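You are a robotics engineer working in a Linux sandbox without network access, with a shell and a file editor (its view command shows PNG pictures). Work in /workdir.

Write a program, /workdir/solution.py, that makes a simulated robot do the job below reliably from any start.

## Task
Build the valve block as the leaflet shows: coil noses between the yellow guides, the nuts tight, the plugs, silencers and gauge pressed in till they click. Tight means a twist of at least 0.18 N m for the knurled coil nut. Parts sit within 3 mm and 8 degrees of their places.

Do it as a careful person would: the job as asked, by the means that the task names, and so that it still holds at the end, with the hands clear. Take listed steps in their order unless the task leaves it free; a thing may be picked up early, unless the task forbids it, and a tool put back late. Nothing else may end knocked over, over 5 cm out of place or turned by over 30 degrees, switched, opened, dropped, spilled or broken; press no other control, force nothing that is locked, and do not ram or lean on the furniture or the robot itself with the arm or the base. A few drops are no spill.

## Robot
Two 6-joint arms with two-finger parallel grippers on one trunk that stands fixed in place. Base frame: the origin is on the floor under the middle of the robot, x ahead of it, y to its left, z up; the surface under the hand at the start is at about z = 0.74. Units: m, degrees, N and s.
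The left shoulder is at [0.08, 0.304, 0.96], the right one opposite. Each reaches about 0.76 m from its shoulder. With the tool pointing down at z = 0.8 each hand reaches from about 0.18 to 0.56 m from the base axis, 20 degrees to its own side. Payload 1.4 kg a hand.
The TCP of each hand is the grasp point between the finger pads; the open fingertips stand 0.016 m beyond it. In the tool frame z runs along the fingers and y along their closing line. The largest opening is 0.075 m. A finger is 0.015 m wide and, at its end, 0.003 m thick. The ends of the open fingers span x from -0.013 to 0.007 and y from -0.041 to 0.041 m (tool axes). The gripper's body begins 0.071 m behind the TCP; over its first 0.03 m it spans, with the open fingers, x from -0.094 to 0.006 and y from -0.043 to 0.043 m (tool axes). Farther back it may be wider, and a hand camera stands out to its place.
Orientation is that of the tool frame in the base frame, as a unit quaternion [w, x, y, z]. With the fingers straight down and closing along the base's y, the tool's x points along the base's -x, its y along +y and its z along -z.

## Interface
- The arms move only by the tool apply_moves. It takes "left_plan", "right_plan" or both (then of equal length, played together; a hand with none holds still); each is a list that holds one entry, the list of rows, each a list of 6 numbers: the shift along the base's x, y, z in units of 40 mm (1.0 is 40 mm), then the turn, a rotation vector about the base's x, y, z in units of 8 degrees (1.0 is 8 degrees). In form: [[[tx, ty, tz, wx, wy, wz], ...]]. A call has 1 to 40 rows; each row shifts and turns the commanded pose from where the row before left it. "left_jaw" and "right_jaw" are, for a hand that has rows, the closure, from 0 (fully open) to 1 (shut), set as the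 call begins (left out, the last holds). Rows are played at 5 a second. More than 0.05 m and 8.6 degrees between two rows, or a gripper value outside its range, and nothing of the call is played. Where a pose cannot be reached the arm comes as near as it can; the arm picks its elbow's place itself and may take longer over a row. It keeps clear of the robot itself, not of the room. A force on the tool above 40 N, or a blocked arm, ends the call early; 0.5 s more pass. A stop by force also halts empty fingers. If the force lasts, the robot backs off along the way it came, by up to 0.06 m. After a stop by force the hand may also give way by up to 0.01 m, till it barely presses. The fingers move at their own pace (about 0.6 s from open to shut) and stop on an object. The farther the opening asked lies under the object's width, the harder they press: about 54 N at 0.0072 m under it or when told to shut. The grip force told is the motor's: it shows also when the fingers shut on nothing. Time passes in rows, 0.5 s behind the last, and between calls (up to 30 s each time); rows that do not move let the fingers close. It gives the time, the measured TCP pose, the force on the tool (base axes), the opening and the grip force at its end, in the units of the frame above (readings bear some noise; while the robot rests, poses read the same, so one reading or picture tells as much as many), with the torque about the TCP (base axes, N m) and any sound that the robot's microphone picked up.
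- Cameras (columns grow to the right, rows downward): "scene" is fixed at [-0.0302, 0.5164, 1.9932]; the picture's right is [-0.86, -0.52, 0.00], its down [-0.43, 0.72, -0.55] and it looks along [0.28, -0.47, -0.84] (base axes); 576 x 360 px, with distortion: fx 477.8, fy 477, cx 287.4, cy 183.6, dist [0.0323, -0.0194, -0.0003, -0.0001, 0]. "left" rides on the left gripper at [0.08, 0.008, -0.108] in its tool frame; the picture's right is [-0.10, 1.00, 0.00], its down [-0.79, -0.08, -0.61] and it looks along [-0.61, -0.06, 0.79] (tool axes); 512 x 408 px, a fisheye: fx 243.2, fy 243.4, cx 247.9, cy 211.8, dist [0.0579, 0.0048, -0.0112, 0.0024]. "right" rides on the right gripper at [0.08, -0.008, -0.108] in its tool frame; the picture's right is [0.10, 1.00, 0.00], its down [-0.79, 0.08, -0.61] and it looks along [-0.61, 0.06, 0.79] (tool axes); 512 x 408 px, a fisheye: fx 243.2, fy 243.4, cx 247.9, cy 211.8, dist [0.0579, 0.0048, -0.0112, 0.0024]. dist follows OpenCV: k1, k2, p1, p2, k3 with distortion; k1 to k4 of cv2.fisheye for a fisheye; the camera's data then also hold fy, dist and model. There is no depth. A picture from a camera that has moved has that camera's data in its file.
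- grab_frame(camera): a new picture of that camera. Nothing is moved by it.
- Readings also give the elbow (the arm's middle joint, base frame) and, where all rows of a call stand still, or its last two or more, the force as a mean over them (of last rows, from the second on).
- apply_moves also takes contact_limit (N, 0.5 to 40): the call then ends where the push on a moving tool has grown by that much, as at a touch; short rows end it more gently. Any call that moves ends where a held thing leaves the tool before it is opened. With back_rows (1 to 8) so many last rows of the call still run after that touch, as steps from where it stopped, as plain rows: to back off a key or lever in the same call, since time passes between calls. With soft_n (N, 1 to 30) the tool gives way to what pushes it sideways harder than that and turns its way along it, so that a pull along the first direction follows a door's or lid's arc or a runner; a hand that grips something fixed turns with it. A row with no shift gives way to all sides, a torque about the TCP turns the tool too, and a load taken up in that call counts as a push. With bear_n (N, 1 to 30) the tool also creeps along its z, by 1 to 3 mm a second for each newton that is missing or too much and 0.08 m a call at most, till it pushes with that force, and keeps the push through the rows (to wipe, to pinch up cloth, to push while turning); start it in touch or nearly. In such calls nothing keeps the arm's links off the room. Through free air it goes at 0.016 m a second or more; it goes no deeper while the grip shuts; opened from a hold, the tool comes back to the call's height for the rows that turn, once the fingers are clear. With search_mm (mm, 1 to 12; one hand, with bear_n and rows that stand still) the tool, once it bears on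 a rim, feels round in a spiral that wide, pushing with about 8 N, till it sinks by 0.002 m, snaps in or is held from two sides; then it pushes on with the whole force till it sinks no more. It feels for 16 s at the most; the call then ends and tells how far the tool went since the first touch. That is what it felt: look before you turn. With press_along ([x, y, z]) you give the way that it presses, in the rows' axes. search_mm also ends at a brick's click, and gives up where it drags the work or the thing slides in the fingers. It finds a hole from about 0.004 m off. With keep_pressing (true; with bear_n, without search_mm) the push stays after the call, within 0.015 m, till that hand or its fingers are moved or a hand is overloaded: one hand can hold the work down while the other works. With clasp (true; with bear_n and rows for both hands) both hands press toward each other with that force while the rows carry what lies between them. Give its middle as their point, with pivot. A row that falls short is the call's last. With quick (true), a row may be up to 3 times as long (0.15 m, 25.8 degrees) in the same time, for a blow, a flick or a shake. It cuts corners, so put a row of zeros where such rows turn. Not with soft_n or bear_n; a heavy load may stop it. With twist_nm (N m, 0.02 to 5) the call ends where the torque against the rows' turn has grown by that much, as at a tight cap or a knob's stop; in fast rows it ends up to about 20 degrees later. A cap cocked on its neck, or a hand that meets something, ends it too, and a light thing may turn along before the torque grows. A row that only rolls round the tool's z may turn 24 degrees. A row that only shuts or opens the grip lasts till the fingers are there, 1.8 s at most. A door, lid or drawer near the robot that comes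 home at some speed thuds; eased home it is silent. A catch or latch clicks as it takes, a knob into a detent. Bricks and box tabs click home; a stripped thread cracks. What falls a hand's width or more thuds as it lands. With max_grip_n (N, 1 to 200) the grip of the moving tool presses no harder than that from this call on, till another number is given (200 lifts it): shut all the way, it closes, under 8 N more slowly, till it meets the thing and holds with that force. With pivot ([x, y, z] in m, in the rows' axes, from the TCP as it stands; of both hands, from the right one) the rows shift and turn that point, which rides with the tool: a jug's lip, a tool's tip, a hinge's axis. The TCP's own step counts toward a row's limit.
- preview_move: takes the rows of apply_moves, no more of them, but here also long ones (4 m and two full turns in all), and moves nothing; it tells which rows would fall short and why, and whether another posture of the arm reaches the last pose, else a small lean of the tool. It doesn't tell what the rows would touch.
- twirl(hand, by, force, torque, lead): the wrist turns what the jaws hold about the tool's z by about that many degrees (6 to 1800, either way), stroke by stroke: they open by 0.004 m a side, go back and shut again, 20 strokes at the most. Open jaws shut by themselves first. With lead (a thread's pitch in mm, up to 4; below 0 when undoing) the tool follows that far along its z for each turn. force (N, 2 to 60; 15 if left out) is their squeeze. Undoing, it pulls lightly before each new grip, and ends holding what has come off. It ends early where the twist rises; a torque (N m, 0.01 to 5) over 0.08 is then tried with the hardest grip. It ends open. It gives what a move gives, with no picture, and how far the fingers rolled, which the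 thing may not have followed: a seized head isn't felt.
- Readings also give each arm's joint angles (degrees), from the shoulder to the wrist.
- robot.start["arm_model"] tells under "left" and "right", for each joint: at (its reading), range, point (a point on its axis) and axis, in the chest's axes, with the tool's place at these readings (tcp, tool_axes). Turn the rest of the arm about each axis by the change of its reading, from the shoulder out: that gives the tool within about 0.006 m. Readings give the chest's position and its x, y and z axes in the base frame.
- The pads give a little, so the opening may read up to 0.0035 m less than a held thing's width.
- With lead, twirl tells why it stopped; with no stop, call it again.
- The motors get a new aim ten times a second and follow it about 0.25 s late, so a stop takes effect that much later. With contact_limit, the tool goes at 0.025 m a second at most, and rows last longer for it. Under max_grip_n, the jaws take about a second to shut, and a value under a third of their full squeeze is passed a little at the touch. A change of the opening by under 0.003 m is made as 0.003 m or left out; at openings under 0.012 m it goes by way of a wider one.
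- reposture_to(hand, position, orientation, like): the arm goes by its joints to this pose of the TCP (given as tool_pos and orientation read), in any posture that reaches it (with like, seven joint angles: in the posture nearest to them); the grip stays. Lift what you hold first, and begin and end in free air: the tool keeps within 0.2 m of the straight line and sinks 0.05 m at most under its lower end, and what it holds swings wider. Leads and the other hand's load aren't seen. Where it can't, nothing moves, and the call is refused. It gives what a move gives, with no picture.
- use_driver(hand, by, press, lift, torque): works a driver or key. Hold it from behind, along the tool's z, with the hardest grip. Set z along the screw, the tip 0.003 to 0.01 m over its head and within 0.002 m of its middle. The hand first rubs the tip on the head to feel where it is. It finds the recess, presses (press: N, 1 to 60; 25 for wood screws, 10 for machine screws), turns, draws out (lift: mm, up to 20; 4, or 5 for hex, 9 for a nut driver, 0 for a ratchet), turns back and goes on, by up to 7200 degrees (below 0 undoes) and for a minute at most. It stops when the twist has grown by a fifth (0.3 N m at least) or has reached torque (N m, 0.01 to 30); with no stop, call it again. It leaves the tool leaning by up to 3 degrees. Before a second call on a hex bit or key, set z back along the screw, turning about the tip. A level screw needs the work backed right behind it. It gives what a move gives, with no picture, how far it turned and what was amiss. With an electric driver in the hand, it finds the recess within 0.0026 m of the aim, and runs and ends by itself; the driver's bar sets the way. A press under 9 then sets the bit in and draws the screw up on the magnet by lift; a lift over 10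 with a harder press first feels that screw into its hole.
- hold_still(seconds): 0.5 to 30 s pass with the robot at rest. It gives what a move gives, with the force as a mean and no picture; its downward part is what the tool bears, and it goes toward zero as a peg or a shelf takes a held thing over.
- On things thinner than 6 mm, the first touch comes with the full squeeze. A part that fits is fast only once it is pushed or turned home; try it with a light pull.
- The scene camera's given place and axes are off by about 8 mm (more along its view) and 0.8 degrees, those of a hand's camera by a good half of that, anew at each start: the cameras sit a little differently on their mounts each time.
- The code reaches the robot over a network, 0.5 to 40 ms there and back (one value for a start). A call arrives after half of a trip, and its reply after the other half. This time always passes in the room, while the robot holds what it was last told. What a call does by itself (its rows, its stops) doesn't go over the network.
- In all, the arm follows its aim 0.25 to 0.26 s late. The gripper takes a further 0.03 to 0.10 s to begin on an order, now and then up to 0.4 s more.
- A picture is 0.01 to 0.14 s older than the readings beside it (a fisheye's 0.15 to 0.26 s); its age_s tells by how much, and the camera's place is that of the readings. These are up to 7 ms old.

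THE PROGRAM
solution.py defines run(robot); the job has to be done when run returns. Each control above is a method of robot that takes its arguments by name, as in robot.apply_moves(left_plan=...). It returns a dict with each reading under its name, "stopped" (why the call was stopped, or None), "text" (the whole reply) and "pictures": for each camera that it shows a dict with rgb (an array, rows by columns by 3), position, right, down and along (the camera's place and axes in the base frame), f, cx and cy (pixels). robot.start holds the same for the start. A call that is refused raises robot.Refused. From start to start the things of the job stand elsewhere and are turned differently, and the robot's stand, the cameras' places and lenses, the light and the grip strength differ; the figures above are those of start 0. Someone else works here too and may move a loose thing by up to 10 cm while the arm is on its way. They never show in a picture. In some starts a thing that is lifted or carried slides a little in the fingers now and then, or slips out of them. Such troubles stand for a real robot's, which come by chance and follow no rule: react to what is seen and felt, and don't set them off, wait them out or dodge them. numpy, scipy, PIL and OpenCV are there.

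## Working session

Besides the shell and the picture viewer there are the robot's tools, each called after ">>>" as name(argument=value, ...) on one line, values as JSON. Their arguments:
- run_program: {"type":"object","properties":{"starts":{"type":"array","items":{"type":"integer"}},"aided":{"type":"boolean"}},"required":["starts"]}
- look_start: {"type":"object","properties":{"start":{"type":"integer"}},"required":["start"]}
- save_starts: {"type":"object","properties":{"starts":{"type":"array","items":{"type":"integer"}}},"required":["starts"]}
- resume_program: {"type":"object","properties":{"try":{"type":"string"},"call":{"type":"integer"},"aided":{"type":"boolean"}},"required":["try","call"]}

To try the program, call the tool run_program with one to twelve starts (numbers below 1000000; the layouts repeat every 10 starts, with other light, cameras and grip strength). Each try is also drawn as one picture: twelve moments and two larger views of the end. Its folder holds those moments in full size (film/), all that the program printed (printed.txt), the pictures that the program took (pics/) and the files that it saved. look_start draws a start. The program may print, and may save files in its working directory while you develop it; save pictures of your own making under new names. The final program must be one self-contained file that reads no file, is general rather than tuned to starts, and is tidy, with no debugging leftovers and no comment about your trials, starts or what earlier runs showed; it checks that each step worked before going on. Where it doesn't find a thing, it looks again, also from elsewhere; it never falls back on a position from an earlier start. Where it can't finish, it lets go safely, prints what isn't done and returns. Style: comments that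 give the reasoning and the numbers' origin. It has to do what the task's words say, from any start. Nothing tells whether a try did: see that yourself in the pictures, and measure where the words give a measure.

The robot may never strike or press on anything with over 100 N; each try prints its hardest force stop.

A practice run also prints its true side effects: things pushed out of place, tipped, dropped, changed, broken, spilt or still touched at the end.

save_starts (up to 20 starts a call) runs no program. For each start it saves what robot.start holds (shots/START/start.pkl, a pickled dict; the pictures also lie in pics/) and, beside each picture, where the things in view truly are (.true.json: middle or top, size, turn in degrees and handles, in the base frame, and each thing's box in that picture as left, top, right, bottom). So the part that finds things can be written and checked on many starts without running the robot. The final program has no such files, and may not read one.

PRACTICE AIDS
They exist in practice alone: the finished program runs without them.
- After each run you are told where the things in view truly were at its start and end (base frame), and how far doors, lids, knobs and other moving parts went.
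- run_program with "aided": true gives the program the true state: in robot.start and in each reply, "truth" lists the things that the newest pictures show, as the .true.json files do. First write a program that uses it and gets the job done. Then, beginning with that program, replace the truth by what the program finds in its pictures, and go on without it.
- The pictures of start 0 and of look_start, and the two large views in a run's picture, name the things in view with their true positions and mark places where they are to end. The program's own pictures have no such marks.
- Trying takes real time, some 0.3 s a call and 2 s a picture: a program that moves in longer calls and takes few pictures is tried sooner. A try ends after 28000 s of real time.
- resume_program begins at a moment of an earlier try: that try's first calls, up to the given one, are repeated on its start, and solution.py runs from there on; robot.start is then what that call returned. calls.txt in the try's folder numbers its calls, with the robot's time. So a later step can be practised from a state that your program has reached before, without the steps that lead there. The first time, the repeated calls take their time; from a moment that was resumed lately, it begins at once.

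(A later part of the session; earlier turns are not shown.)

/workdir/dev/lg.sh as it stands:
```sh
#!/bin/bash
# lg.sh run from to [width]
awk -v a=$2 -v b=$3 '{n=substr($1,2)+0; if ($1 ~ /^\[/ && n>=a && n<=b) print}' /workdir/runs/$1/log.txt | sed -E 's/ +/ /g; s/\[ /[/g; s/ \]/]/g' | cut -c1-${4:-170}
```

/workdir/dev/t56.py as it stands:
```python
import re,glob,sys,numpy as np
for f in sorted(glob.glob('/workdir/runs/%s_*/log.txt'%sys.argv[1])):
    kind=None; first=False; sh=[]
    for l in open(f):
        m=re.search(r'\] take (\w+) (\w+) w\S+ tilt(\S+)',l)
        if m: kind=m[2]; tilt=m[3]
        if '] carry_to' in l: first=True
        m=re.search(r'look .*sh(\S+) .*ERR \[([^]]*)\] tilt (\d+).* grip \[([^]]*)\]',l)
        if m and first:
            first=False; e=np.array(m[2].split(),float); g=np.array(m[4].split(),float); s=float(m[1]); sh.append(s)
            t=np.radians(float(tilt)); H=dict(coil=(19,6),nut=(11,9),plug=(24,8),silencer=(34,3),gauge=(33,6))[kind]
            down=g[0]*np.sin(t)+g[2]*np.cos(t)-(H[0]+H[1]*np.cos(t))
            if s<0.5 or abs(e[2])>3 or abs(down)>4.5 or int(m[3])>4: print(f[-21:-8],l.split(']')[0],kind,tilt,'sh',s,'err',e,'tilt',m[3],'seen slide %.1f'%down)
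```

```bash
cd /workdir; dev/lg.sh 024_start43 695 735 230 | grep -v "stops so far"; echo; dev/lg.sh 024_start40 58 80 200 | grep -v "stops so far"
```

```text
[695 1383] play r 4 tool [462.3 -213.6 781.7] F [0.1 0. 1.1] w 32.4
[696 1384] play r 1 tool [462.5 -212.6 781.6] F [-0.2 0.3 0.] w 21.1
[697 1386] play r 8 tool [460.9 -211.8 804.2] F [0.3 -0.6 -1.3] w 21.1
[697 1386] insert right [583. 63. 781.]
[697 1386] carry_to right [583. 63. 781.] 22.3 0
[698 1393] play r 30 foot [-0.6 0.3 20.2] lean [0.1 -0.4] yaw -0.2 F [1.5 1.9 1.5] w 21.1
[699 1393] look ma0.25/419 seen 1 sh0.81 foot [-4.7 4.5 19.5] lean [-0. -0.6] yaw -0.3 ERR [-0.2 0.1 1.5] tilt 1 TRUE [-4.5 4.3 18.] yaw 0 grip [17.2 -0. 25.7]
[700 1395] play r 7 foot [0.2 -2.1 16.] lean [-0.6 0.] yaw -0.2 F [-3.7 -3.2 -0.3] w 21.1
[701 1395] look ma0.60/376 seen 0 sh0.00 foot [-0.5 -1.3 16.5] lean [-0.5 0.] yaw -0.3 ERR [0.3 -0.3 1.5] tilt 1 TRUE [-0.9 -1. 15.] yaw 0 grip [17.2 -0. 25.7]
[702 1397] play r 4 foot [0.5 -0.9 15.2] lean [-0.2 0.2] yaw -0.3 F [-2. -2. 0.5] w 21.1
[703 1398] play r 4 foot [-0.4 -0.3 9.6] lean [0.3 -0.1] yaw 0.2 F [1.7 2. -0.5] w 21.1
[704 1400] play r 4 foot [0.7 -1.5 12.5] lean [-0.1 0.3] yaw 0.1 F [-1.4 -0.8 -0.6] w 21.1
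[705 1401] play r 4 foot [0.7 -1.6 12.5] lean [-0.2 0.3] yaw 0.2 F [-0.5 -0.7 -0.1] w 21.1
[706 1402] play r 4 foot [1.2 -2.2 17.4] lean [-0.2 0.4] yaw 0.1 F [-3.3 -2.7 0.4] w 21.1
[706 1402] press [580. 63. 817.] 20
[707 1408] play r 20 foot [0.9 -0.7 7.2] lean [-0. -0.2] yaw -0.4 F [8.5 8. 2.4] w 21.1
[708 1409] play r 5 foot [0.2 -1.3 10.3] lean [-0. -0.1] yaw -0.4 F [6.6 5.3 0.5] w 21.1
[709 1409] look ma0.59/400 seen 0 sh0.00 foot [0.5 0.2 9.] lean [0.1 0.5] yaw -0.2 ERR [0.3 0.3 1.] tilt 0 TRUE [0.2 -0.1 8.] yaw 0 grip [17.2 -0. 25.7]
[710 1411] play r 4 foot [1. -0.3 12.4] lean [-0.3 0.3] yaw 0.2 F [-1.4 -0.7 -1.1] w 21.1
[711 1412] play r 4 foot [1.8 -1.3 16.7] lean [-0.3 0.4] yaw 0.1 F [-8.2 -5.9 -1.2] w 21.1
[712 1414] play r 4 foot [1.3 -0.7 13.2] lean [0. 0.2] yaw -0.0 F [-6.1 -5.4 -1.4] w 21.1
[713 1415] play r 4 foot [0.4 -0.4 9.9] lean [0. -0.2] yaw 0.1 F [2.7 2.3 -1.] w 21.1
[713 1415] press [580. 63. 817.] 20
[714 1419] TEXT apply_moves heard: snap
[714 1419] play r 16 foot [0.2 0.8 -0.] lean [0.2 -0.2] yaw -0.1 F [11.1 8.7 0.5] w 21.1
[714 1419] let_go right placed
[715 1421] play r 1 foot [0.4 -0.5 3.8] lean [-0.1 -0.] yaw -0.3 F [-3.1 -1.7 -0.1] w 33.2
[717 1424] TROUBLE stopped in row 7 (right hand): the force on the tool passed its limit at 40 N (the readings are from after the stop); the commanded pose is now the measured one 
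[717 1424] recover
[718 1425] play r 1 tool [567.6 52.3 815.2] F [0.5 1.2 -0.2] w 44.0
[719 1427] play r 6 tool [562.1 47.5 837.5] F [-3.6 -3. -0.9] w 44.0
[719 1427] fit_part plug [583. 63. 781.]
[720 1427] look fi0.80/35 ma0.26/594 seen 0 sh-1.00 tool [556.2 42.7 836.] ERR [1.1 -0.5 3.8] tilt 1 TRUE [-0.8 0. -0.] yaw 0 
[720 1427] MEASURE plug -0.3 sh 0.57 ERR [0.5 -0. -0.3] tilt 1 TRUE [-0.8 0. -0.] yaw 0
[720 1427] fit_part plug [573. 121. 781.]
[720 1427] fetch plug [573. 121. 781.]
[720 1427] take left plug w21 tilt40 [457. -133. 750.]
[720 1427] park right
[721 1435] play r 36 tool [311.9 -400.5 989.7] F [1.5 0.4 0.6] w 44.0
[722 1444] play l 40 tool [453. -137.4 853.8] F [-1.3 2.8 -0.2] w 31.6
[723 1444] look fi0.74/439 pl0.95/62 pl0.88/75 si0.91/77 si0.89/71 ma0.65/761 seen 4 sh0.95 tool [453.4 -137.7 852.6] ERR [-0.2 -1.1 0.] tilt 0 
[724 1447] play l 9 tool [450.8 -133.2 808.] F [1.1 -0.1 0.6] w 31.6
[725 1447] look pl0.92/75 pl0.91/75 si0.78/79 si0.87/69 ma0.65/744 fi0.76/445 seen 4 sh0.92 tool [451.8 -132.9 807.5] ERR [0.1 -1.1 0.1] tilt 0 
[726 1449] play l 6 tool [451.6 -132.3 782.8] F [0.3 1.3 0.6] w 31.6
[727 1449] look pl0.84/73 pl0.89/73 si0.78/74 si0.97/33 ma0.69/717 fi0.75/435 seen 4 sh0.84 tool [452. -132. 783.1] ERR [0. -1. 0.3] tilt 0 
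[728 1451] play l 4 tool [452.1 -132.3 778.7] F [0.1 -1. 0.5] w 31.6
[729 1452] play l 4 tool [451.3 -131.2 777.2] F [0.3 -0.9 0.1] w 31.6
[730 1453] play l 4 tool [451.4 -131.2 777.6] F [1.5 -2.2 -0.6] w 31.6
[731 1455] play l 4 tool [452.4 -132.2 780.1] F [-0.7 0.8 -0.1] w 31.6
[732 1456] play l 1 tool [452. -132. 780.4] F [0.4 -1.1 -0.3] w 21.1
[733 1458] play l 8 tool [451.4 -130.5 799.8] F [0.3 -0.1 -0.6] w 21.1
[733 1458] insert left [573. 121. 781.]
[733 1458] carry_to left [573. 121. 781.] 22.3 0
[734 1463] play l 21 foot [-0.7 1.9 24.4] lean [0.3 -0.3] yaw 0.5 F [-0.3 0.6 0.4] w 21.1
[735 1463] look ma0.58/672 seen 0 sh1.00 foot [-1.9 4.6 24.9] lean [0.3 -0.4] yaw 0.4 ERR [0.5 0.4 -0.1] tilt 1 TRUE [-2.4 4.1 25.] yaw -180 grip [15.3 0. 26.5]

[58 128] look ma0.72/1168 seen 0 sh-1.00 tool [508.9 -168.7 848.7] ERR [-0.2 -1.9 -2.4] tilt 0 TRUE [-1.1 0.3 -0.6] yaw 0 
[58 128] MEASURE coil -0.6 sh 0.80 ERR [1. -0.3 0.] tilt 0 TRUE [-1.1 0.3 -0.6] yaw 0
[58 128] fit_part coil [396. -182. 803.]
[58 128] fetch coil [396. -182. 803.]
[58 128] take right coil w24 tilt50 [540. 145. 750.]
[59 134] play r 22 tool [499.1 129.4 866.7] F [-1.4 -1.8 -0.2] w 35.2
[60 134] look so0.67/107 co0.97/132 nu0.81/52 nu0.51/74 nu0.62/60 seen 4 sh0.97 tool [499.2 129.4 865.9] ERR [3.7 2. -0.] tilt 0 
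[61 137] play r 13 tool [534.9 142.7 803.3] F [-5.3 -6.1 2.8] w 35.2
[62 137] look co0.97/119 nu0.58/71 nu0.56/41 nu0.51/72 so0.73/90 seen 4 sh0.97 tool [534.5 144.2 803.5] ERR [3.6 1.8 0.2] tilt 0 
[63 139] play r 7 tool [532.9 141.2 771.9] F [0.5 2. 0.2] w 35.2
[64 139] look co0.90/48 nu0.44/71 nu0.76/38 nu0.37/68 so0.60/81 seen 4 sh0.90 tool [533. 141.3 771.4] ERR [2.8 2.1 0.4] tilt 0 
[65 141] play r 4 tool [532. 141.1 769.4] F [-2.2 -1.4 0.7] w 35.2
[66 142] play r 4 tool [531.9 141.2 769.4] F [-1.8 -1.3 0.8] w 35.2
[67 143] play r 4 tool [533.2 140.7 768.3] F [-0.8 -1.4 -0.3] w 35.2
[68 145] play r 4 tool [533.2 140.7 768.3] F [-0.1 -0.8 0.7] w 35.2
[69 146] play r 4 tool [533.2 140.7 768.3] F [-1.2 -1. -0.2] w 35.2
[69 146] TROUBLE the hand does not get down to the coil 
[69 146] recover
[70 147] play r 1 tool [533.2 141. 767.4] F [2.3 2.4 -0.9] w 46.2
[71 149] play r 6 tool [530.2 138.7 787.8] F [-3.2 -3.3 -0.9] w 46.2
[71 149] fit_part coil [396. -182. 803.]
[71 149] fetch coil [396. -182. 803.]
[71 149] take left coil w24 tilt20 [539. 145. 750.]
[71 149] park right
[73 162] play r 42 tool [216.8 -525.8 988.] F [0.5 -0.1 0.9] w 46.2
[74 167] play l 23 tool [537.2 145.1 845.8] F [0.5 0.1 0.9] w 35.0
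[75 167] look so0.67/103 co0.93/138 nu0.67/72 nu0.64/73 nu0.72/40 seen 4 sh0.93 tool [536.4 145.4 845.6] ERR [2.5 1.8 -0.2] tilt 0 
[76 170] play l 9 tool [537.7 144.4 806.8] F [0. 1. 0.8] w 35.0
[77 170] look co0.92/131 nu0.71/72 nu0.63/73 nu0.69/54 so0.70/96 seen 4 sh0.92 tool [537.8 144.5 807.] ERR [2.8 1.9 -0.4] tilt 0 
[78 172] play l 7 tool [538.2 144.8 778.] F [-0.2 0.5 0.9] w 35.0
[79 172] look co0.90/118 nu0.62/72 nu0.55/60 nu0.59/70 so0.66/89 seen 4 sh0.90 tool [538.3 144.5 778.2] ERR [2.9 2. -0.5] tilt 0 
[80 174] play l 4 tool [536.9 144.7 774.9] F [-1. 0.7 0.4] w 35.0
```

```bash
cd /workdir; dev/lg.sh 024_start43 680 695 200; dev/lg.sh 024_start43 716 717 900; grep -E "^ *(71[3-9])\b" runs/024_start43/calls.txt | cut -c1-400; cd dev; python3 sv.py 024_start43 3 1 699 709 720
```

```text
[680 1358] play l 1 tool [501.1 165. 855.2] F [-0.2 -0.2 0.3] w 24.6
[681 1358] play l 2 tool [501. 165. 855.] F [-5.3 1.1 -0.1] w 24.6
[682 1361] TEXT apply_moves stopped in row 5 (left hand): the torque grew by the amount asked; the commanded pose is now the measured one
[683 1361] play l 20 tool [501.3 165. 855.5] F [0.6 0. -0.2] w 24.6
[684 1363] play l 1 tool [501.2 165.2 855.3] F [0.5 -1. 0.] w 36.7
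[685 1364] play l 4 tool [499.7 166.5 852.5] F [1.9 -0.6 0.7] w 36.7
[685 1364] TURN 28.5 200 0.38 2.2
[686 1366] play l 7 tool [499.4 165.9 882.4] F [0.1 1. -0.7] w 36.7
[687 1366] look ma0.80/782 seen 0 sh-1.00 tool [499.3 166. 882.6] ERR [0.1 1.2 6.9] tilt 0 TRUE [-0.1 -1.2 -0.5] yaw 86 
[687 1366] MEASURE nut 0.9 sh 0.85 ERR [0.1 1.2 1.4] tilt 0 TRUE [-0.1 -1.2 -0.5] yaw 86
[687 1366] fit_part plug [583. 63. 781.]
[687 1366] fetch plug [583. 63. 781.]
[687 1366] take right plug w21 tilt40 [464. -209. 750.]
[687 1366] park left
[688 1372] play l 26 tool [216. 518.8 989.8] F [1.4 1.1 0.5] w 36.7
[689 1376] play r 18 tool [462.7 -213.9 851.4] F [-1.9 0.3 0.4] w 32.4
[690 1376] look fi0.71/370 pl0.96/75 pl0.84/75 pl0.91/86 si0.83/83 ga0.80/113 ma0.62/378 seen 5 sh0.91 tool [463. -212.8 850.1] ERR [-1.9 -1.1 0.1] tilt 0 
[691 1379] play r 8 tool [463.3 -213.9 809.5] F [-1.1 0.4 0.5] w 32.4
[692 1379] look pl0.93/43 pl0.71/75 pl0.92/87 si0.89/83 ga0.86/113 ma0.57/335 fi0.68/368 seen 5 sh0.92 tool [463.3 -212.4 809.3] ERR [-1.5 -1. 0.1] tilt 0 
[693 1381] play r 7 tool [463.6 -213.2 783.] F [-0.2 0.2 -0.2] w 32.4
[694 1381] look pl0.82/17 pl0.59/75 pl0.83/86 si0.89/70 ga0.75/92 ma0.71/329 fi0.63/283 seen 5 sh0.83 tool [463.9 -212.2 783.1] ERR [-1.1 -1.2 0.3] tilt 0 
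[695 1383] play r 4 tool [462.3 -213.6 781.7] F [0.1 0. 1.1] w 32.4
[716 1423] TEXT apply_moves stops so far: 1, the hardest at 40 N | stopped in row 7 (right hand): the force on the tool passed its limit at 40 N (the readings are from after the stop); the commanded pose is now the measured one
[717 1424] TEXT reposture_to stops so far: 1, the hardest at 40 N
[717 1424] TROUBLE stopped in row 7 (right hand): the force on the tool passed its limit at 40 N (the readings are from after the stop); the commanded pose is now the measured one 
[717 1424] recover
713 1415.2 s apply_moves
714 1419.4 s apply_moves
715 1420.7 s apply_moves
716 1422.9 s apply_moves
717 1423.7 s reposture_to
718 1424.9 s apply_moves
719 1426.7 s apply_moves
```

View /workdir/dev/m.png

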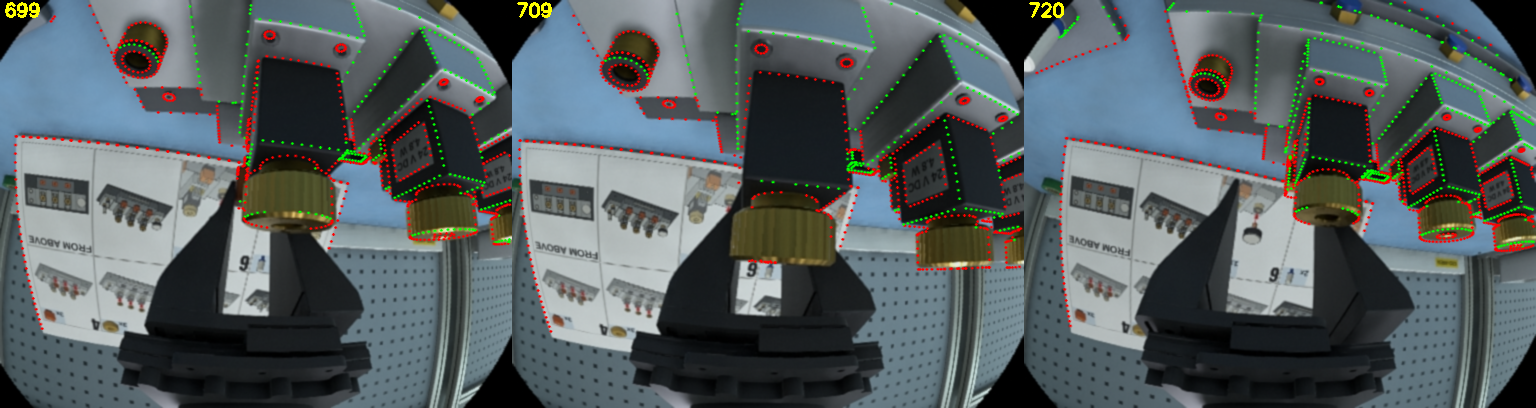

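```bash
cd /workdir; dev/lg.sh 024_start44 140 162 190 | grep -v "stops so far"; echo; dev/lg.sh 024_start47 328 350 190 | grep -v "stops so far"; echo; dev/lg.sh 024_start48 170 200 170 | grep -v "stops so far"
```

```text
[140 281] TEXT apply_moves head pan, tilt: [11.9, 45.7]
[140 281] play l 13 tool [556.7 61.1 820.2] F [9.7 -1.7 0.8] w 24.5
[141 282] TEXT apply_moves head pan, tilt: [11.9, 45.7]
[141 282] play l 1 tool [574. 54.7 844.9] F [4.4 -1.2 2.2] w 36.7
[142 286] TEXT apply_moves head pan, tilt: [11.9, 45.7]
[142 286] play l 15 tool [559.9 50.3 834.7] F [7.4 -9. 1.3] w 35.3
[142 286] TURN 96 25 0.15 None
[143 286] look ma0.09/614 seen 0 sh-1.00 tool [569. 44. 846.] ERR [0.3 0.2 1.3] tilt 0 TRUE [-0.5 -0.1 5.5] yaw 14 
[144 288] TEXT apply_moves head pan, tilt: [11.9, 45.7]
[144 288] play l 4 tool [572.6 41.8 855.4] F [-2.7 2.4 0.2] w 37.8
[145 290] TEXT apply_moves head pan, tilt: [11.9, 45.7]
[145 290] play l 4 tool [574.5 43.7 855.5] F [-1.1 -0.4 1.1] w 36.0
[146 291] TEXT apply_moves head pan, tilt: [11.9, 45.7]
[146 291] play l 4 tool [574.3 44.3 855.5] F [1.2 -3.2 1.5] w 36.0
[147 292] TEXT apply_moves head pan, tilt: [11.9, 45.7]
[147 292] play l 4 tool [574.6 44. 855.9] F [-2.1 -1.3 1.5] w 35.7
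[148 294] TEXT apply_moves head pan, tilt: [11.9, 45.7]
[148 294] play l 4 tool [574.6 44.1 855.9] F [-1.4 -1.4 0.5] w 35.7
[149 295] TEXT apply_moves head pan, tilt: [11.9, 45.7] | stopped in row 1 (left hand): the held thing left the tool; the commanded pose is now the measured one
[150 296] TEXT reposture_to head pan, tilt: [11.9, 45.7]
[150 296] TROUBLE stopped in row 1 (left hand): the held thing left the tool; the commanded pose is now the measured one 
[150 296] recover
[151 297] TEXT apply_moves head pan, tilt: [11.9, 45.7]
[151 297] play l 1 tool [571.6 42. 857.5] F [0.4 -0.8 0.1] w 35.7
[152 299] TEXT apply_moves head pan, tilt: [11.9, 45.7]
[152 299] play l 6 tool [570.8 42.2 880.7] F [0. -0.3 -0.9] w 35.7
[152 299] fit_part nut [578. 51. 833.]
[153 299] look ma0.08/437 seen 0 sh-1.00 tool [565.9 47.7 872.] ERR [0.3 0.2 1.3] tilt 0 TRUE [-0.5 -0.1 5.5] yaw 14 
[153 299] MEASURE nut 7.1 sh 0.71 ERR [0.4 0.1 1.6] tilt 0 TRUE [-0.5 -0.1 5.5] yaw 14
[153 299] tighten nut [578. 51. 833.]
[153 299] strokes nut [578. 51. 833.]
[154 302] TEXT apply_moves head pan, tilt: [11.9, 45.7]
[154 302] play l 9 tool [571.6 49.6 882.9] F [0.5 -0.6 0.4] w 35.7
[155 302] look ma0.71/637 seen 0 sh-1.00 tool [570.1 49.7 882.4] ERR [0.4 0.1 1.6] tilt 0 TRUE [-0.5 -0.1 5.5] yaw 14 
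[156 304] TEXT apply_moves head pan, tilt: [11.9, 45.7]
[156 304] play l 7 tool [571.9 49.3 857.4] F [-1.3 0.3 0.6] w 35.7
[157 305] TEXT apply_moves head pan, tilt: [11.9, 45.7]
[157 305] play l 4 tool [571.7 50.1 852.1] F [0.3 0.2 -0.3] w 35.7
[158 306] TEXT apply_moves head pan, tilt: [11.9, 45.7]
[158 306] play l 1 tool [570.7 48.9 853.] F [9.6 -7.1 0.7] w 25.2
[159 307] TEXT apply_moves head pan, tilt: [11.9, 45.7]
[159 307] play l 2 tool [570.8 49. 852.6] F [4.2 -2. 0.3] w 25.2
[160 311] TEXT apply_moves head pan, tilt: [11.9, 45.7]
[160 311] play l 9 tool [574.8 56.8 852.5] F [11.2 -3.7 0.7] w 25.2
[161 312] TEXT apply_moves head pan, tilt: [11.9, 45.7]
[161 312] play l 1 tool [574.5 56.6 851.8] F [-2.1 -0.2 0.6] w 36.0
[162 315] TEXT apply_moves head pan, tilt: [11.9, 45.7]
[162 315] play l 11 tool [573.7 50. 857.] F [2.4 -1.5 0.8] w 36.0
[162 315] TURN 64 25 0.15 None

[328 590] look ma0.63/381 seen 0 sh-1.00 tool [655.8 104. 853.9] ERR [-0.3 0.5 7.6] tilt 0 TRUE [0.3 -0.6 -0.5] yaw 17 
[329 592] play l 4 tool [656.9 103.5 856.5] F [-3.3 1.8 -0.4] w 37.0
[330 593] play l 4 tool [656.9 103.3 856.4] F [-0.9 0.4 -0.8] w 37.0
[331 595] play l 4 tool [656.9 103.3 856.4] F [-1.3 2.2 -0.5] w 37.0
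[332 596] play l 4 tool [656.9 103.2 856.4] F [-0.1 0.8 -0.2] w 37.0
[333 597] play l 4 tool [656.3 103.5 857.6] F [-3. 2. -1.] w 37.0
[334 599] play l 1 tool [656.2 109.3 855.9] F [-13.1 7.8 -0.6] w 24.8
[335 600] play l 2 tool [656.5 109. 855.7] F [-13.9 6.8 0.] w 25.2
[336 603] TEXT apply_moves stopped in row 7 (left hand): the held thing left the tool; the commanded pose is now the measured one
[337 604] TROUBLE stopped in row 7 (left hand): the held thing left the tool; the commanded pose is now the measured one 
[337 604] recover
[338 605] play l 1 tool [667.9 105. 861.2] F [1.2 -0.6 0.] w 11.1
[339 607] play l 6 tool [667.1 104.5 883.8] F [-0.5 0.4 -1.2] w 11.1
[339 607] fit_part nut [656. 109. 832.]
[340 607] look ma0.70/347 seen 0 sh-1.00 tool [665.5 102.9 882.7] ERR [-0.3 0.5 7.6] tilt 0 TRUE [0.3 -0.6 -0.5] yaw 7 
[340 607] MEASURE nut -0.1 sh 0.69 ERR [-0.4 0.5 0.4] tilt 0 TRUE [0.3 -0.6 -0.5] yaw 7
[340 607] tighten nut [656. 109. 832.]
[340 607] strokes nut [656. 109. 832.]
[341 610] play l 12 tool [651.2 106.4 886.3] F [-3.6 2.2 -1.] w 37.0
[342 610] look ma0.68/358 seen 0 sh-1.00 tool [651.9 107.2 886.9] ERR [-0.4 0.5 0.4] tilt 0 TRUE [0.3 -0.6 -0.5] yaw 7 
[343 613] play l 8 tool [649.4 106.3 854.5] F [-1.5 1.1 0.3] w 37.0
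[344 614] play l 4 tool [649.6 106.4 854.3] F [-2.8 1.1 0.] w 37.0
[345 615] play l 1 tool [650.6 108. 855.1] F [9.9 -4.8 0.7] w 25.2
[346 616] play l 2 tool [650.3 108.3 854.3] F [-0.5 -0.2 -1.1] w 24.8
[347 616] TEXT apply_moves stopped in row 2 (left hand): the torque grew by the amount asked; the commanded pose is now the measured one
[348 617] play l 12 tool [648.6 106.6 854.4] F [0.9 0.1 -0.6] w 24.8
[349 618] play l 1 tool [648.8 107. 854.3] F [-0.3 0. 0.6] w 37.0
[350 620] play l 4 tool [650.5 107.3 856.3] F [-2.3 2.6 -0.4] w 37.0
[350 620] TURN 88 25 0.15 4.1

[170 411] play r 2 tool [363.1 -276.7 855.] F [-0.6 -0.4 -0.1] w 24.8
[171 412] TEXT apply_moves stopped in row 3 (right hand): the torque grew by the amount asked; the commanded pose is now the measured one
[172 412] play r 20 tool [363. -276.3 855.] F [0.8 -0.4 -0.1] w 24.8
[173 414] play r 1 tool [363. -276.5 855.] F [0.1 -0.6 0.8] w 36.7
[174 415] play r 4 tool [363.5 -277.2 854.9] F [1.9 0.9 -0.7] w 36.7
[174 415] TURN 28.5 200 0.38 0.9
[175 417] play r 7 tool [362.5 -277.2 888.] F [0.8 0.1 -0.7] w 36.7
[176 417] look fi0.62/302 pl0.80/5 pl0.80/75 pl0.77/75 si0.66/67 ma0.78/1186 seen 3 sh-1.00 tool [362.5 -277.7 887.9] ERR [0.5 0.3 8.6] tilt 0 TRUE [-0.5 -0.2 -0.5] yaw 4
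[176 417] MEASURE nut 0.0 sh 0.88 ERR [0.4 0.2 0.5] tilt 0 TRUE [-0.5 -0.2 -0.5] yaw 45
[176 417] fit_part nut [422. -278. 832.]
[176 417] fetch nut [422. -278. 832.]
[176 417] take right nut w25.6 tilt0 [454. 39. 750.]
[177 425] play r 33 tool [456.1 38.6 842.7] F [-2.8 -1.9 -0.3] w 36.7
[178 425] FINDHOLDER solenoid holder True [478. 79.3 740.]
[178 425] look so0.59/189 nu0.86/69 nu0.50/48 ma0.17/287 seen 1 sh0.96 tool [459.5 36.9 846.3] ERR [0.4 -2. -0.8] tilt 6 
[178 425] TROUBLE a holder has been moved 
[178 425] recover
[179 428] play r 1 tool [460.4 36.5 847.1] F [-1. -1. -0.5] w 47.8
[180 430] play r 6 tool [462. 37.9 879.2] F [-1.6 -1.9 -0.3] w 47.8
[180 430] fit_part nut [422. -278. 832.]
[180 430] fetch nut [422. -278. 832.]
[180 430] inspect solenoid holder
[180 430] look_at 230 0
[180 430] park right
[181 438] play r 37 tool [216.1 -519.3 989.2] F [0.7 -1.4 0.4] w 47.8
[182 444] play l 26 tool [478. 72.5 868.1] F [-1.3 2. 0.1] w 75.0
[183 444] look so0.78/194 nu0.96/70 nu0.72/60 ma0.68/1020 seen 2 sh0.96 tool [478. 72.2 867.4] ERR [-0.7 -3.3 -0.9] tilt 6 
[183 444] take right nut w25.6 tilt0 [456. 42. 750.]
[183 444] park left
[184 451] play l 25 tool [328.8 300.2 988.8] F [1.5 -0.3 0.8] w 75.0
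[186 460] play r 41 tool [454.7 41.6 844.1] F [0. -1.3 -0.8] w 36.7
[187 460] look so0.25/161 nu0.75/72 nu0.72/47 ma0.81/68 seen 2 sh0.99 tool [454.9 41.4 836.8] ERR [-3.7 0.9 -0.9] tilt 6 
[188 463] play r 8 tool [458. 37.6 799.7] F [-0.5 0.1 0.4] w 36.7
[189 463] look nu0.96/72 nu0.76/50 ma0.89/9 so0.68/193 seen 2 sh0.96 tool [456.5 37.5 801.] ERR [-2. 1.3 -0.8] tilt 6 
[190 465] play r 7 tool [456.4 36.3 768.7] F [0.6 1.4 0.] w 36.7
[191 465] look nu0.71/72 nu0.74/35 so0.67/188 seen 2 sh0.71 tool [455.5 36.6 768.9] ERR [-1.2 1.2 -0.5] tilt 6 
[192 466] play r 4 tool [454.8 35.5 767.6] F [0.9 1. -1.1] w 36.7
[193 468] play r 4 tool [457. 36.8 770.4] F [0.1 0.9 0.2] w 36.7
[194 469] play r 1 tool [456.4 37.1 770.5] F [0.8 0.4 0.3] w 24.8
[195 471] play r 8 tool [455.8 37.8 791.2] F [-0.6 0.9 -0.7] w 24.8
[195 471] insert right [422. -278. 832.]
[195 471] carry_to right [422. -278. 832.] 23.8 90
[196 476] play r 21 foot [-1.3 -1.3 24.2] lean [0.1 0.3] yaw -0.0 F [-0.3 0. 1.1] w 24.8
[197 476] look fi0.68/96 pl0.92/75 si0.67/51 ma0.72/1180 seen 3 sh0.65 foot [-2. -3.9 26.6] lean [0.2 0.5] yaw -0.0 ERR [-0.3 1.4 1.1] tilt 2 TRUE [-1.6 -5.2 25.5] yaw -1
[198 478] play r 8 foot [0.7 -2.5 14.4] lean [0.1 0.5] yaw 0.0 F [-0.4 0. -0.1] w 24.8
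[199 478] look fi0.70/114 pl0.92/75 si0.57/47 ma0.73/1115 seen 3 sh0.69 foot [0.5 -2.4 14.6] lean [0.1 0.3] yaw 0.0 ERR [0.2 1.8 1.1] tilt 2 TRUE [0.4 -4.2 13.5] yaw -115
[200 480] play r 4 foot [0.2 -0.7 12.7] lean [-0.1 -0.2] yaw 0.0 F [-1.1 0.4 0.6] w 24.8
```

```bash
cd /workdir; dev/lg.sh 024_start43 383 410 150 | grep -v "stops so far"; echo; dev/lg.sh 024_start47 572 592 150 | grep -v "stops so far"; python3 dev/t56.py 024
```

```text
[383 753] look ma0.71/860 seen 0 sh-1.00 tool [526.5 102.4 887.7] ERR [0.2 0.1 -0.5] tilt 0 TRUE [-0.2 -0.1 6.5] yaw 130 
[384 755] play l 9 tool [519.4 104.8 873.8] F [-1.7 0.5 4.2] w 36.7
[385 756] play l 4 tool [519.2 105.3 873.7] F [1.9 -1.9 5.4] w 36.7
[386 758] play l 4 tool [518.7 105.1 873.7] F [-1. 0.9 3.8] w 36.7
[387 759] play l 4 tool [518.8 105.3 873.8] F [0.6 -0.3 5.3] w 36.7
[388 760] play l 4 tool [518.6 104.9 873.7] F [-2. 1.5 4.3] w 36.7
[389 762] play l 4 tool [518.6 104.9 873.7] F [-2.3 0.5 4.7] w 36.7
[390 763] play l 1 tool [518.5 104.6 875.6] F [10.2 -4.7 1.7] w 7.6
[391 764] play l 1 tool [518.8 103.3 876.5] F [9.4 -3.2 1.] w 37.0
[392 764] look ma0.69/750 seen 0 sh-1.00 tool [518.7 105. 876.7] ERR [0.2 0.1 -0.5] tilt 0 TRUE [-0.2 -0.1 6.5] yaw 122 
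[393 766] play l 4 tool [517.6 107. 874.2] F [-1.6 0.5 1.9] w 37.0
[394 767] play l 4 tool [516.3 106.7 873.1] F [0.5 -1.9 3.4] w 37.0
[395 769] play l 4 tool [515. 106. 872.9] F [-3. 1.6 3.3] w 37.0
[396 770] play l 4 tool [514.9 106.2 872.7] F [-1.5 0.6 3.4] w 37.0
[397 771] play l 4 tool [514.8 106.4 872.6] F [-1.6 0.3 4.2] w 37.0
[398 773] play l 1 tool [511.5 105.5 874.5] F [-10.3 4.1 -1.4] w 0.0
[399 774] play l 1 tool [509.4 106.7 870.9] F [2.4 -1. -0.3] w 37.0
[400 774] look ma0.72/730 seen 0 sh-1.00 tool [509.8 106.3 870.4] ERR [0.2 0.1 -0.5] tilt 0 TRUE [-0.2 -0.1 6.5] yaw 127 
[400 774] TROUBLE the fingers missed the nut 
[400 774] recover
[401 775] play l 1 tool [508.5 107.4 868.3] F [2.9 -1.7 0.2] w 48.1
[402 777] play l 6 tool [524.9 103.6 903.7] F [-1.2 0.2 0.] w 48.1
[402 777] fit_part nut [510. 109. 832.]
[403 777] look ma0.73/930 seen 0 sh-1.00 tool [524.8 103.6 903.8] ERR [0.2 0.1 -0.5] tilt 0 TRUE [-0.2 -0.1 6.5] yaw 127 
[403 777] MEASURE nut 8.6 sh 0.79 ERR [0.2 0.1 2.1] tilt 0 TRUE [-0.2 -0.1 6.5] yaw 127
[403 777] tighten nut [510. 109. 832.]
[403 777] strokes nut [510. 109. 832.]
[404 780] play l 8 tool [509.7 107.6 885.1] F [1.6 -0.9 0.6] w 37.0
[405 780] look ma0.74/992 seen 0 sh-1.00 tool [510.1 108. 885.1] ERR [0.2 0.1 2.1] tilt 0 TRUE [-0.2 -0.1 6.5] yaw 127 
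[406 782] play l 8 tool [507. 108.7 852.8] F [3. -1.8 -1.1] w 37.0
[407 784] play l 4 tool [509.9 106.7 855.9] F [-0.3 0.3 0.4] w 37.0
[408 785] play l 1 tool [509.5 107.5 855.9] F [11.1 -4.8 1.2] w 25.1
[409 786] play l 2 tool [509.5 108. 854.9] F [3.4 -1.6 0.5] w 25.1
[410 792] play l 23 tool [510.9 114.6 854.1] F [-3.7 1.1 -0.2] w 25.1

[572 1038] play l 4 tool [548.7 74.2 872.4] F [0.8 -0.5 6.7] w 36.3
[573 1040] play l 4 tool [548.7 73.9 872.7] F [-1.1 1.2 3.3] w 36.3
[574 1041] play l 4 tool [548.6 73.7 872.6] F [-2.4 2.4 3.2] w 36.3
[575 1042] play l 4 tool [548.8 73.7 872.5] F [3.1 -1.7 6.4] w 36.3
[576 1044] play l 4 tool [548.3 73.5 872.4] F [-2. 2.7 3.4] w 36.3
[577 1045] play l 1 tool [546.9 72.1 874.1] F [-6.4 4.9 -1.3] w 0.0
[578 1046] play l 1 tool [547.5 71.8 877.6] F [4.8 -3.7 0.7] w 37.0
[579 1046] look ma0.69/974 seen 0 sh-1.00 tool [547. 72.1 877.5] ERR [-0.2 0.6 0.5] tilt 0 TRUE [0.2 -0.6 6.5] yaw 14 
[580 1048] play l 4 tool [546.5 73.6 873.2] F [-2. 2.3 1.1] w 37.0
[581 1049] play l 4 tool [547.1 74. 872.6] F [2. -2.8 5.7] w 37.0
[582 1050] play l 4 tool [547. 74.1 872.4] F [-0.9 -0.3 4.9] w 37.0
[583 1052] play l 4 tool [546.7 74. 872.3] F [-3. 0.9 3.3] w 37.0
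[584 1053] play l 4 tool [546.9 74.4 872.6] F [0.3 -1.3 5.1] w 37.0
[585 1054] play l 1 tool [547.1 74.9 875.5] F [-6.5 4.4 0.1] w 0.0
[586 1055] play l 1 tool [548.7 73.7 878.6] F [-3.4 2.8 -0.4] w 37.0
[587 1055] look ma0.68/972 seen 0 sh-1.00 tool [548.6 72.4 878.8] ERR [-0.2 0.6 0.5] tilt 0 TRUE [0.2 -0.6 6.5] yaw 15 
[587 1055] TROUBLE the fingers missed the nut 
[587 1055] recover
[588 1057] play l 1 tool [549. 72. 878.6] F [0.9 -0.5 0.1] w 48.1
[589 1058] play l 6 tool [546.1 72.5 901.4] F [2.9 -1.6 -0.4] w 48.1
[589 1058] fit_part nut [543. 81. 833.]
[590 1058] look ma0.73/1028 seen 0 sh-1.00 tool [545.5 73. 901.1] ERR [-0.2 0.6 0.5] tilt 0 TRUE [0.2 -0.6 6.5] yaw 15 
[590 1058] MEASURE nut 6.6 sh 0.64 ERR [-0.2 0.6 0.1] tilt 0 TRUE [0.2 -0.6 6.5] yaw 15
[590 1058] tighten nut [543. 81. 833.]
[590 1058] strokes nut [543. 81. 833.]
[591 1061] play l 8 tool [541. 77.6 887.1] F [-2.5 2.3 0.] w 37.0
[592 1061] look fi0.69/127 pl0.85/53 si0.84/73 ma0.73/1066 seen 2 sh-1.00 tool [540.5 77.6 887.1] ERR [-0.2 0.6 0.1] tilt 0 TRUE [0.2 -0.6 6.5] yaw 15
s/024_start41 [144 310 nut -5 sh 0.6 err [ 0.9 -0.5 -1.5] tilt 6 seen slide 0.7
s/024_start41 [599 1294 plug 0 sh 0.81 err [ 1.7  1.  -3.4] tilt 2 seen slide 1.0
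s/024_start43 [148 317 nut -5 sh 0.93 err [ 0.6 -1.2  3. ] tilt 5 seen slide -0.4
s/024_start46 [504 1209 silencer 5 sh 0.49 err [ 0.1 -0.   0.2] tilt 1 seen slide -1.4
s/024_start48 [94 195 nut 0 sh 0.67 err [-0.3  1.1  1.9] tilt 2 seen slide 5.4
s/024_start49 [367 871 nut 0 sh 0.66 err [-0.7 -1.9 -0.6] tilt 6 seen slide -1.3
```

```bash
cd /workdir; dev/lg.sh 024_start44 108 143 150 | grep -v "stops so far\|head pan, tilt: .[0-9., ]*.$"; grep -c "head pan" runs/024_start4*/log.txt
```

```text
[108 220] play l 4 foot [0.1 -0.1 9.4] lean [-0. 0.4] yaw 0.0 F [2.5 -2. -0.4] w 24.8
[108 220] press [573. 53. 858.] 4
[109 223] play l 11 foot [0.3 -0.5 7.1] lean [-0.1 0.1] yaw 0.0 F [-0.7 -0.4 1.8] w 24.8
[109 223] start_nut left
[110 225] play l 7 foot [-1.3 1.4 8.6] lean [0.2 -0.] yaw 0.0 F [13.3 -5.2 0.7] w 24.8
[111 227] play l 7 foot [-0.8 2.5 8.5] lean [0.1 -0.2] yaw -0.0 F [-0.4 0.6 -2.7] w 24.8
[112 228] play l 2 foot [-0.5 2.1 8.1] lean [0.1 -0.] yaw 0.0 F [0.3 -0.2 0.1] w 24.8
[112 228] PULL True -0.2 foot [-0.5 2.1 8.1] lean [0.1 -0.] yaw 0.0
[112 228] let_go left placed
[113 229] play l 1 foot [-0.6 2. 5.9] lean [0. 0.3] yaw 0.0 F [0.4 -0.2 0.9] w 36.7
[114 231] play l 7 tool [576.7 54. 891.] F [7.3 -3.6 2.] w 36.7
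[115 231] look ma0.15/999 seen 0 sh-1.00 tool [578.8 53.1 899.1] ERR [-0.2 2.2 -0.6] tilt 0 TRUE [-0.5 -0.1 6.5] yaw -70 
[115 231] MEASURE nut 6.8 sh 0.60 ERR [0.3 0.2 0.3] tilt 0 TRUE [-0.5 -0.1 6.5] yaw -70
[115 231] tighten nut [578. 51. 833.]
[115 231] strokes nut [578. 51. 833.]
[116 235] play l 15 tool [569.9 43. 876.7] F [-5.8 5.4 -0.8] w 36.7
[117 235] look ma0.09/454 seen 0 sh-1.00 tool [562.9 43.7 866.5] ERR [0.3 0.2 0.3] tilt 0 TRUE [-0.5 -0.1 6.5] yaw -70 
[118 237] play l 5 tool [571.3 45.8 857.8] F [0.5 -0.8 1.9] w 36.7
[119 239] play l 4 tool [572.5 47.2 855.] F [0. -1.1 -0.3] w 36.7
[120 240] play l 4 tool [572. 47.4 853.4] F [-0.8 0.3 0.6] w 36.7
[121 241] play l 4 tool [571.5 48. 851.7] F [-0.4 0. 0.2] w 36.7
[122 242] play l 1 tool [569.8 48.1 851.8] F [-10.8 10. 0.3] w 24.8
[123 244] play l 2 tool [570.3 48.3 852.4] F [-1.5 1.5 -0.3] w 24.8
[124 249] play l 13 tool [558.7 60.3 827.] F [14.4 -1.9 -0.3] w 24.8
[125 250] play l 1 tool [572.9 56.4 838.9] F [11. -3.4 0.7] w 37.1
[126 254] play l 15 tool [568.4 45.6 847.] F [7.2 -5.8 0.1] w 36.7
[126 254] TURN 96 25 0.15 None
[127 255] play l 4 tool [571.9 47.9 851.6] F [0.9 -1.1 -0.5] w 36.7
[128 257] play l 1 tool [571. 49.7 852.4] F [8.1 -5.9 -0.6] w 24.8
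[129 258] play l 2 tool [569.6 48.4 850.7] F [-10.3 7.7 -1.1] w 24.8
[130 263] play l 13 tool [557.1 63. 823.9] F [9.9 -1.4 1.2] w 24.8
[131 264] play l 1 tool [565. 58.3 832.6] F [8.1 -2.5 3.6] w 36.7
[132 268] play l 15 tool [554.3 50.6 832.1] F [6.1 -7.6 -0.1] w 36.7
[132 268] TURN 96 25 0.15 None
[133 269] play l 4 tool [560.5 47.8 840.6] F [0. -0.9 -0.3] w 36.0
[134 270] play l 4 tool [570.9 52.8 852.4] F [0.8 -1.1 0.3] w 36.0
[135 272] play l 4 tool [571.2 53.4 853.] F [2.5 -2.6 -0.9] w 36.0
[136 273] play l 4 tool [570.5 50.3 848.3] F [-1.5 1.5 -0.5] w 36.0
[137 274] play l 4 tool [571.2 50. 849.1] F [0.1 0.4 0.] w 36.0
[138 275] play l 1 tool [571.9 48.3 850.8] F [8.5 -7.7 0.8] w 24.8
[139 276] play l 2 tool [572.4 48.4 850.3] F [0.6 -0.2 -0.8] w 24.5
[140 281] play l 13 tool [556.7 61.1 820.2] F [9.7 -1.7 0.8] w 24.5
[141 282] play l 1 tool [574. 54.7 844.9] F [4.4 -1.2 2.2] w 36.7
[142 286] play l 15 tool [559.9 50.3 834.7] F [7.4 -9. 1.3] w 35.3
[142 286] TURN 96 25 0.15 None
[143 286] look ma0.09/614 seen 0 sh-1.00 tool [569. 44. 846.] ERR [0.3 0.2 1.3] tilt 0 TRUE [-0.5 -0.1 5.5] yaw 14 
runs/024_start40/log.txt:0
runs/024_start41/log.txt:0
runs/024_start42/log.txt:0
runs/024_start43/log.txt:0
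runs/024_start44/log.txt:848
runs/024_start45/log.txt:0
runs/024_start46/log.txt:0
runs/024_start47/log.txt:0
runs/024_start48/log.txt:0
runs/024_start49/log.txt:0
```

```bash
cd /workdir; grep -c "head pan" runs/02[01]_start*/log.txt | grep -v ":0"; cd dev; python3 sv.py 024_start44 3 1 106 115 117 143 153 155
```

```text
(no output)
```

View /workdir/dev/m.png

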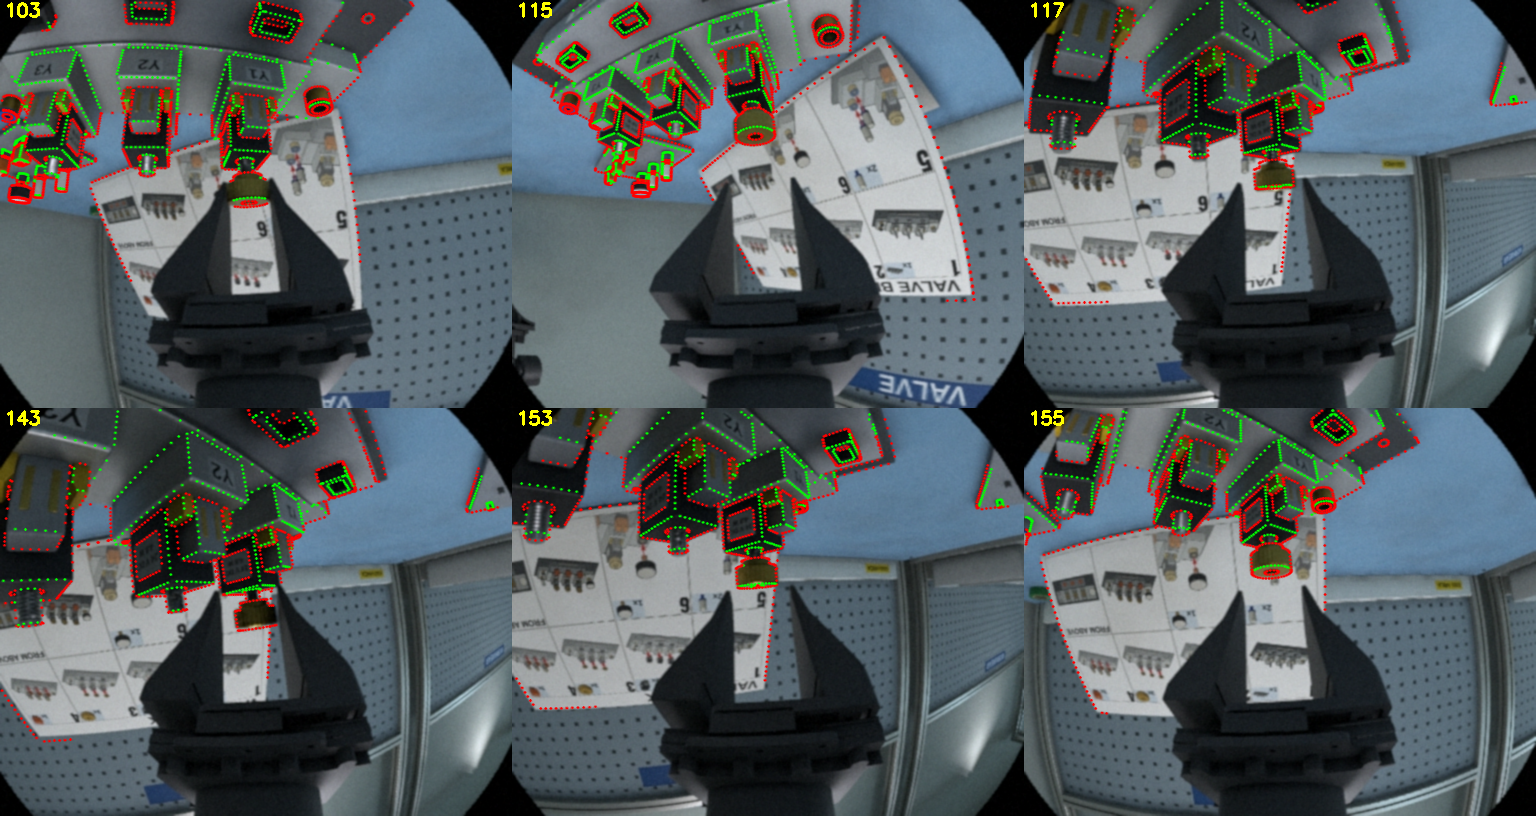

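>>> save_starts(starts=[44,43])

```text
shots/44: start.pkl, pics/000_scene.true.json, pics/000_right.true.json, pics/000_left.true.json
shots/43: start.pkl, pics/000_scene.true.json, pics/000_right.true.json, pics/000_left.true.json
```

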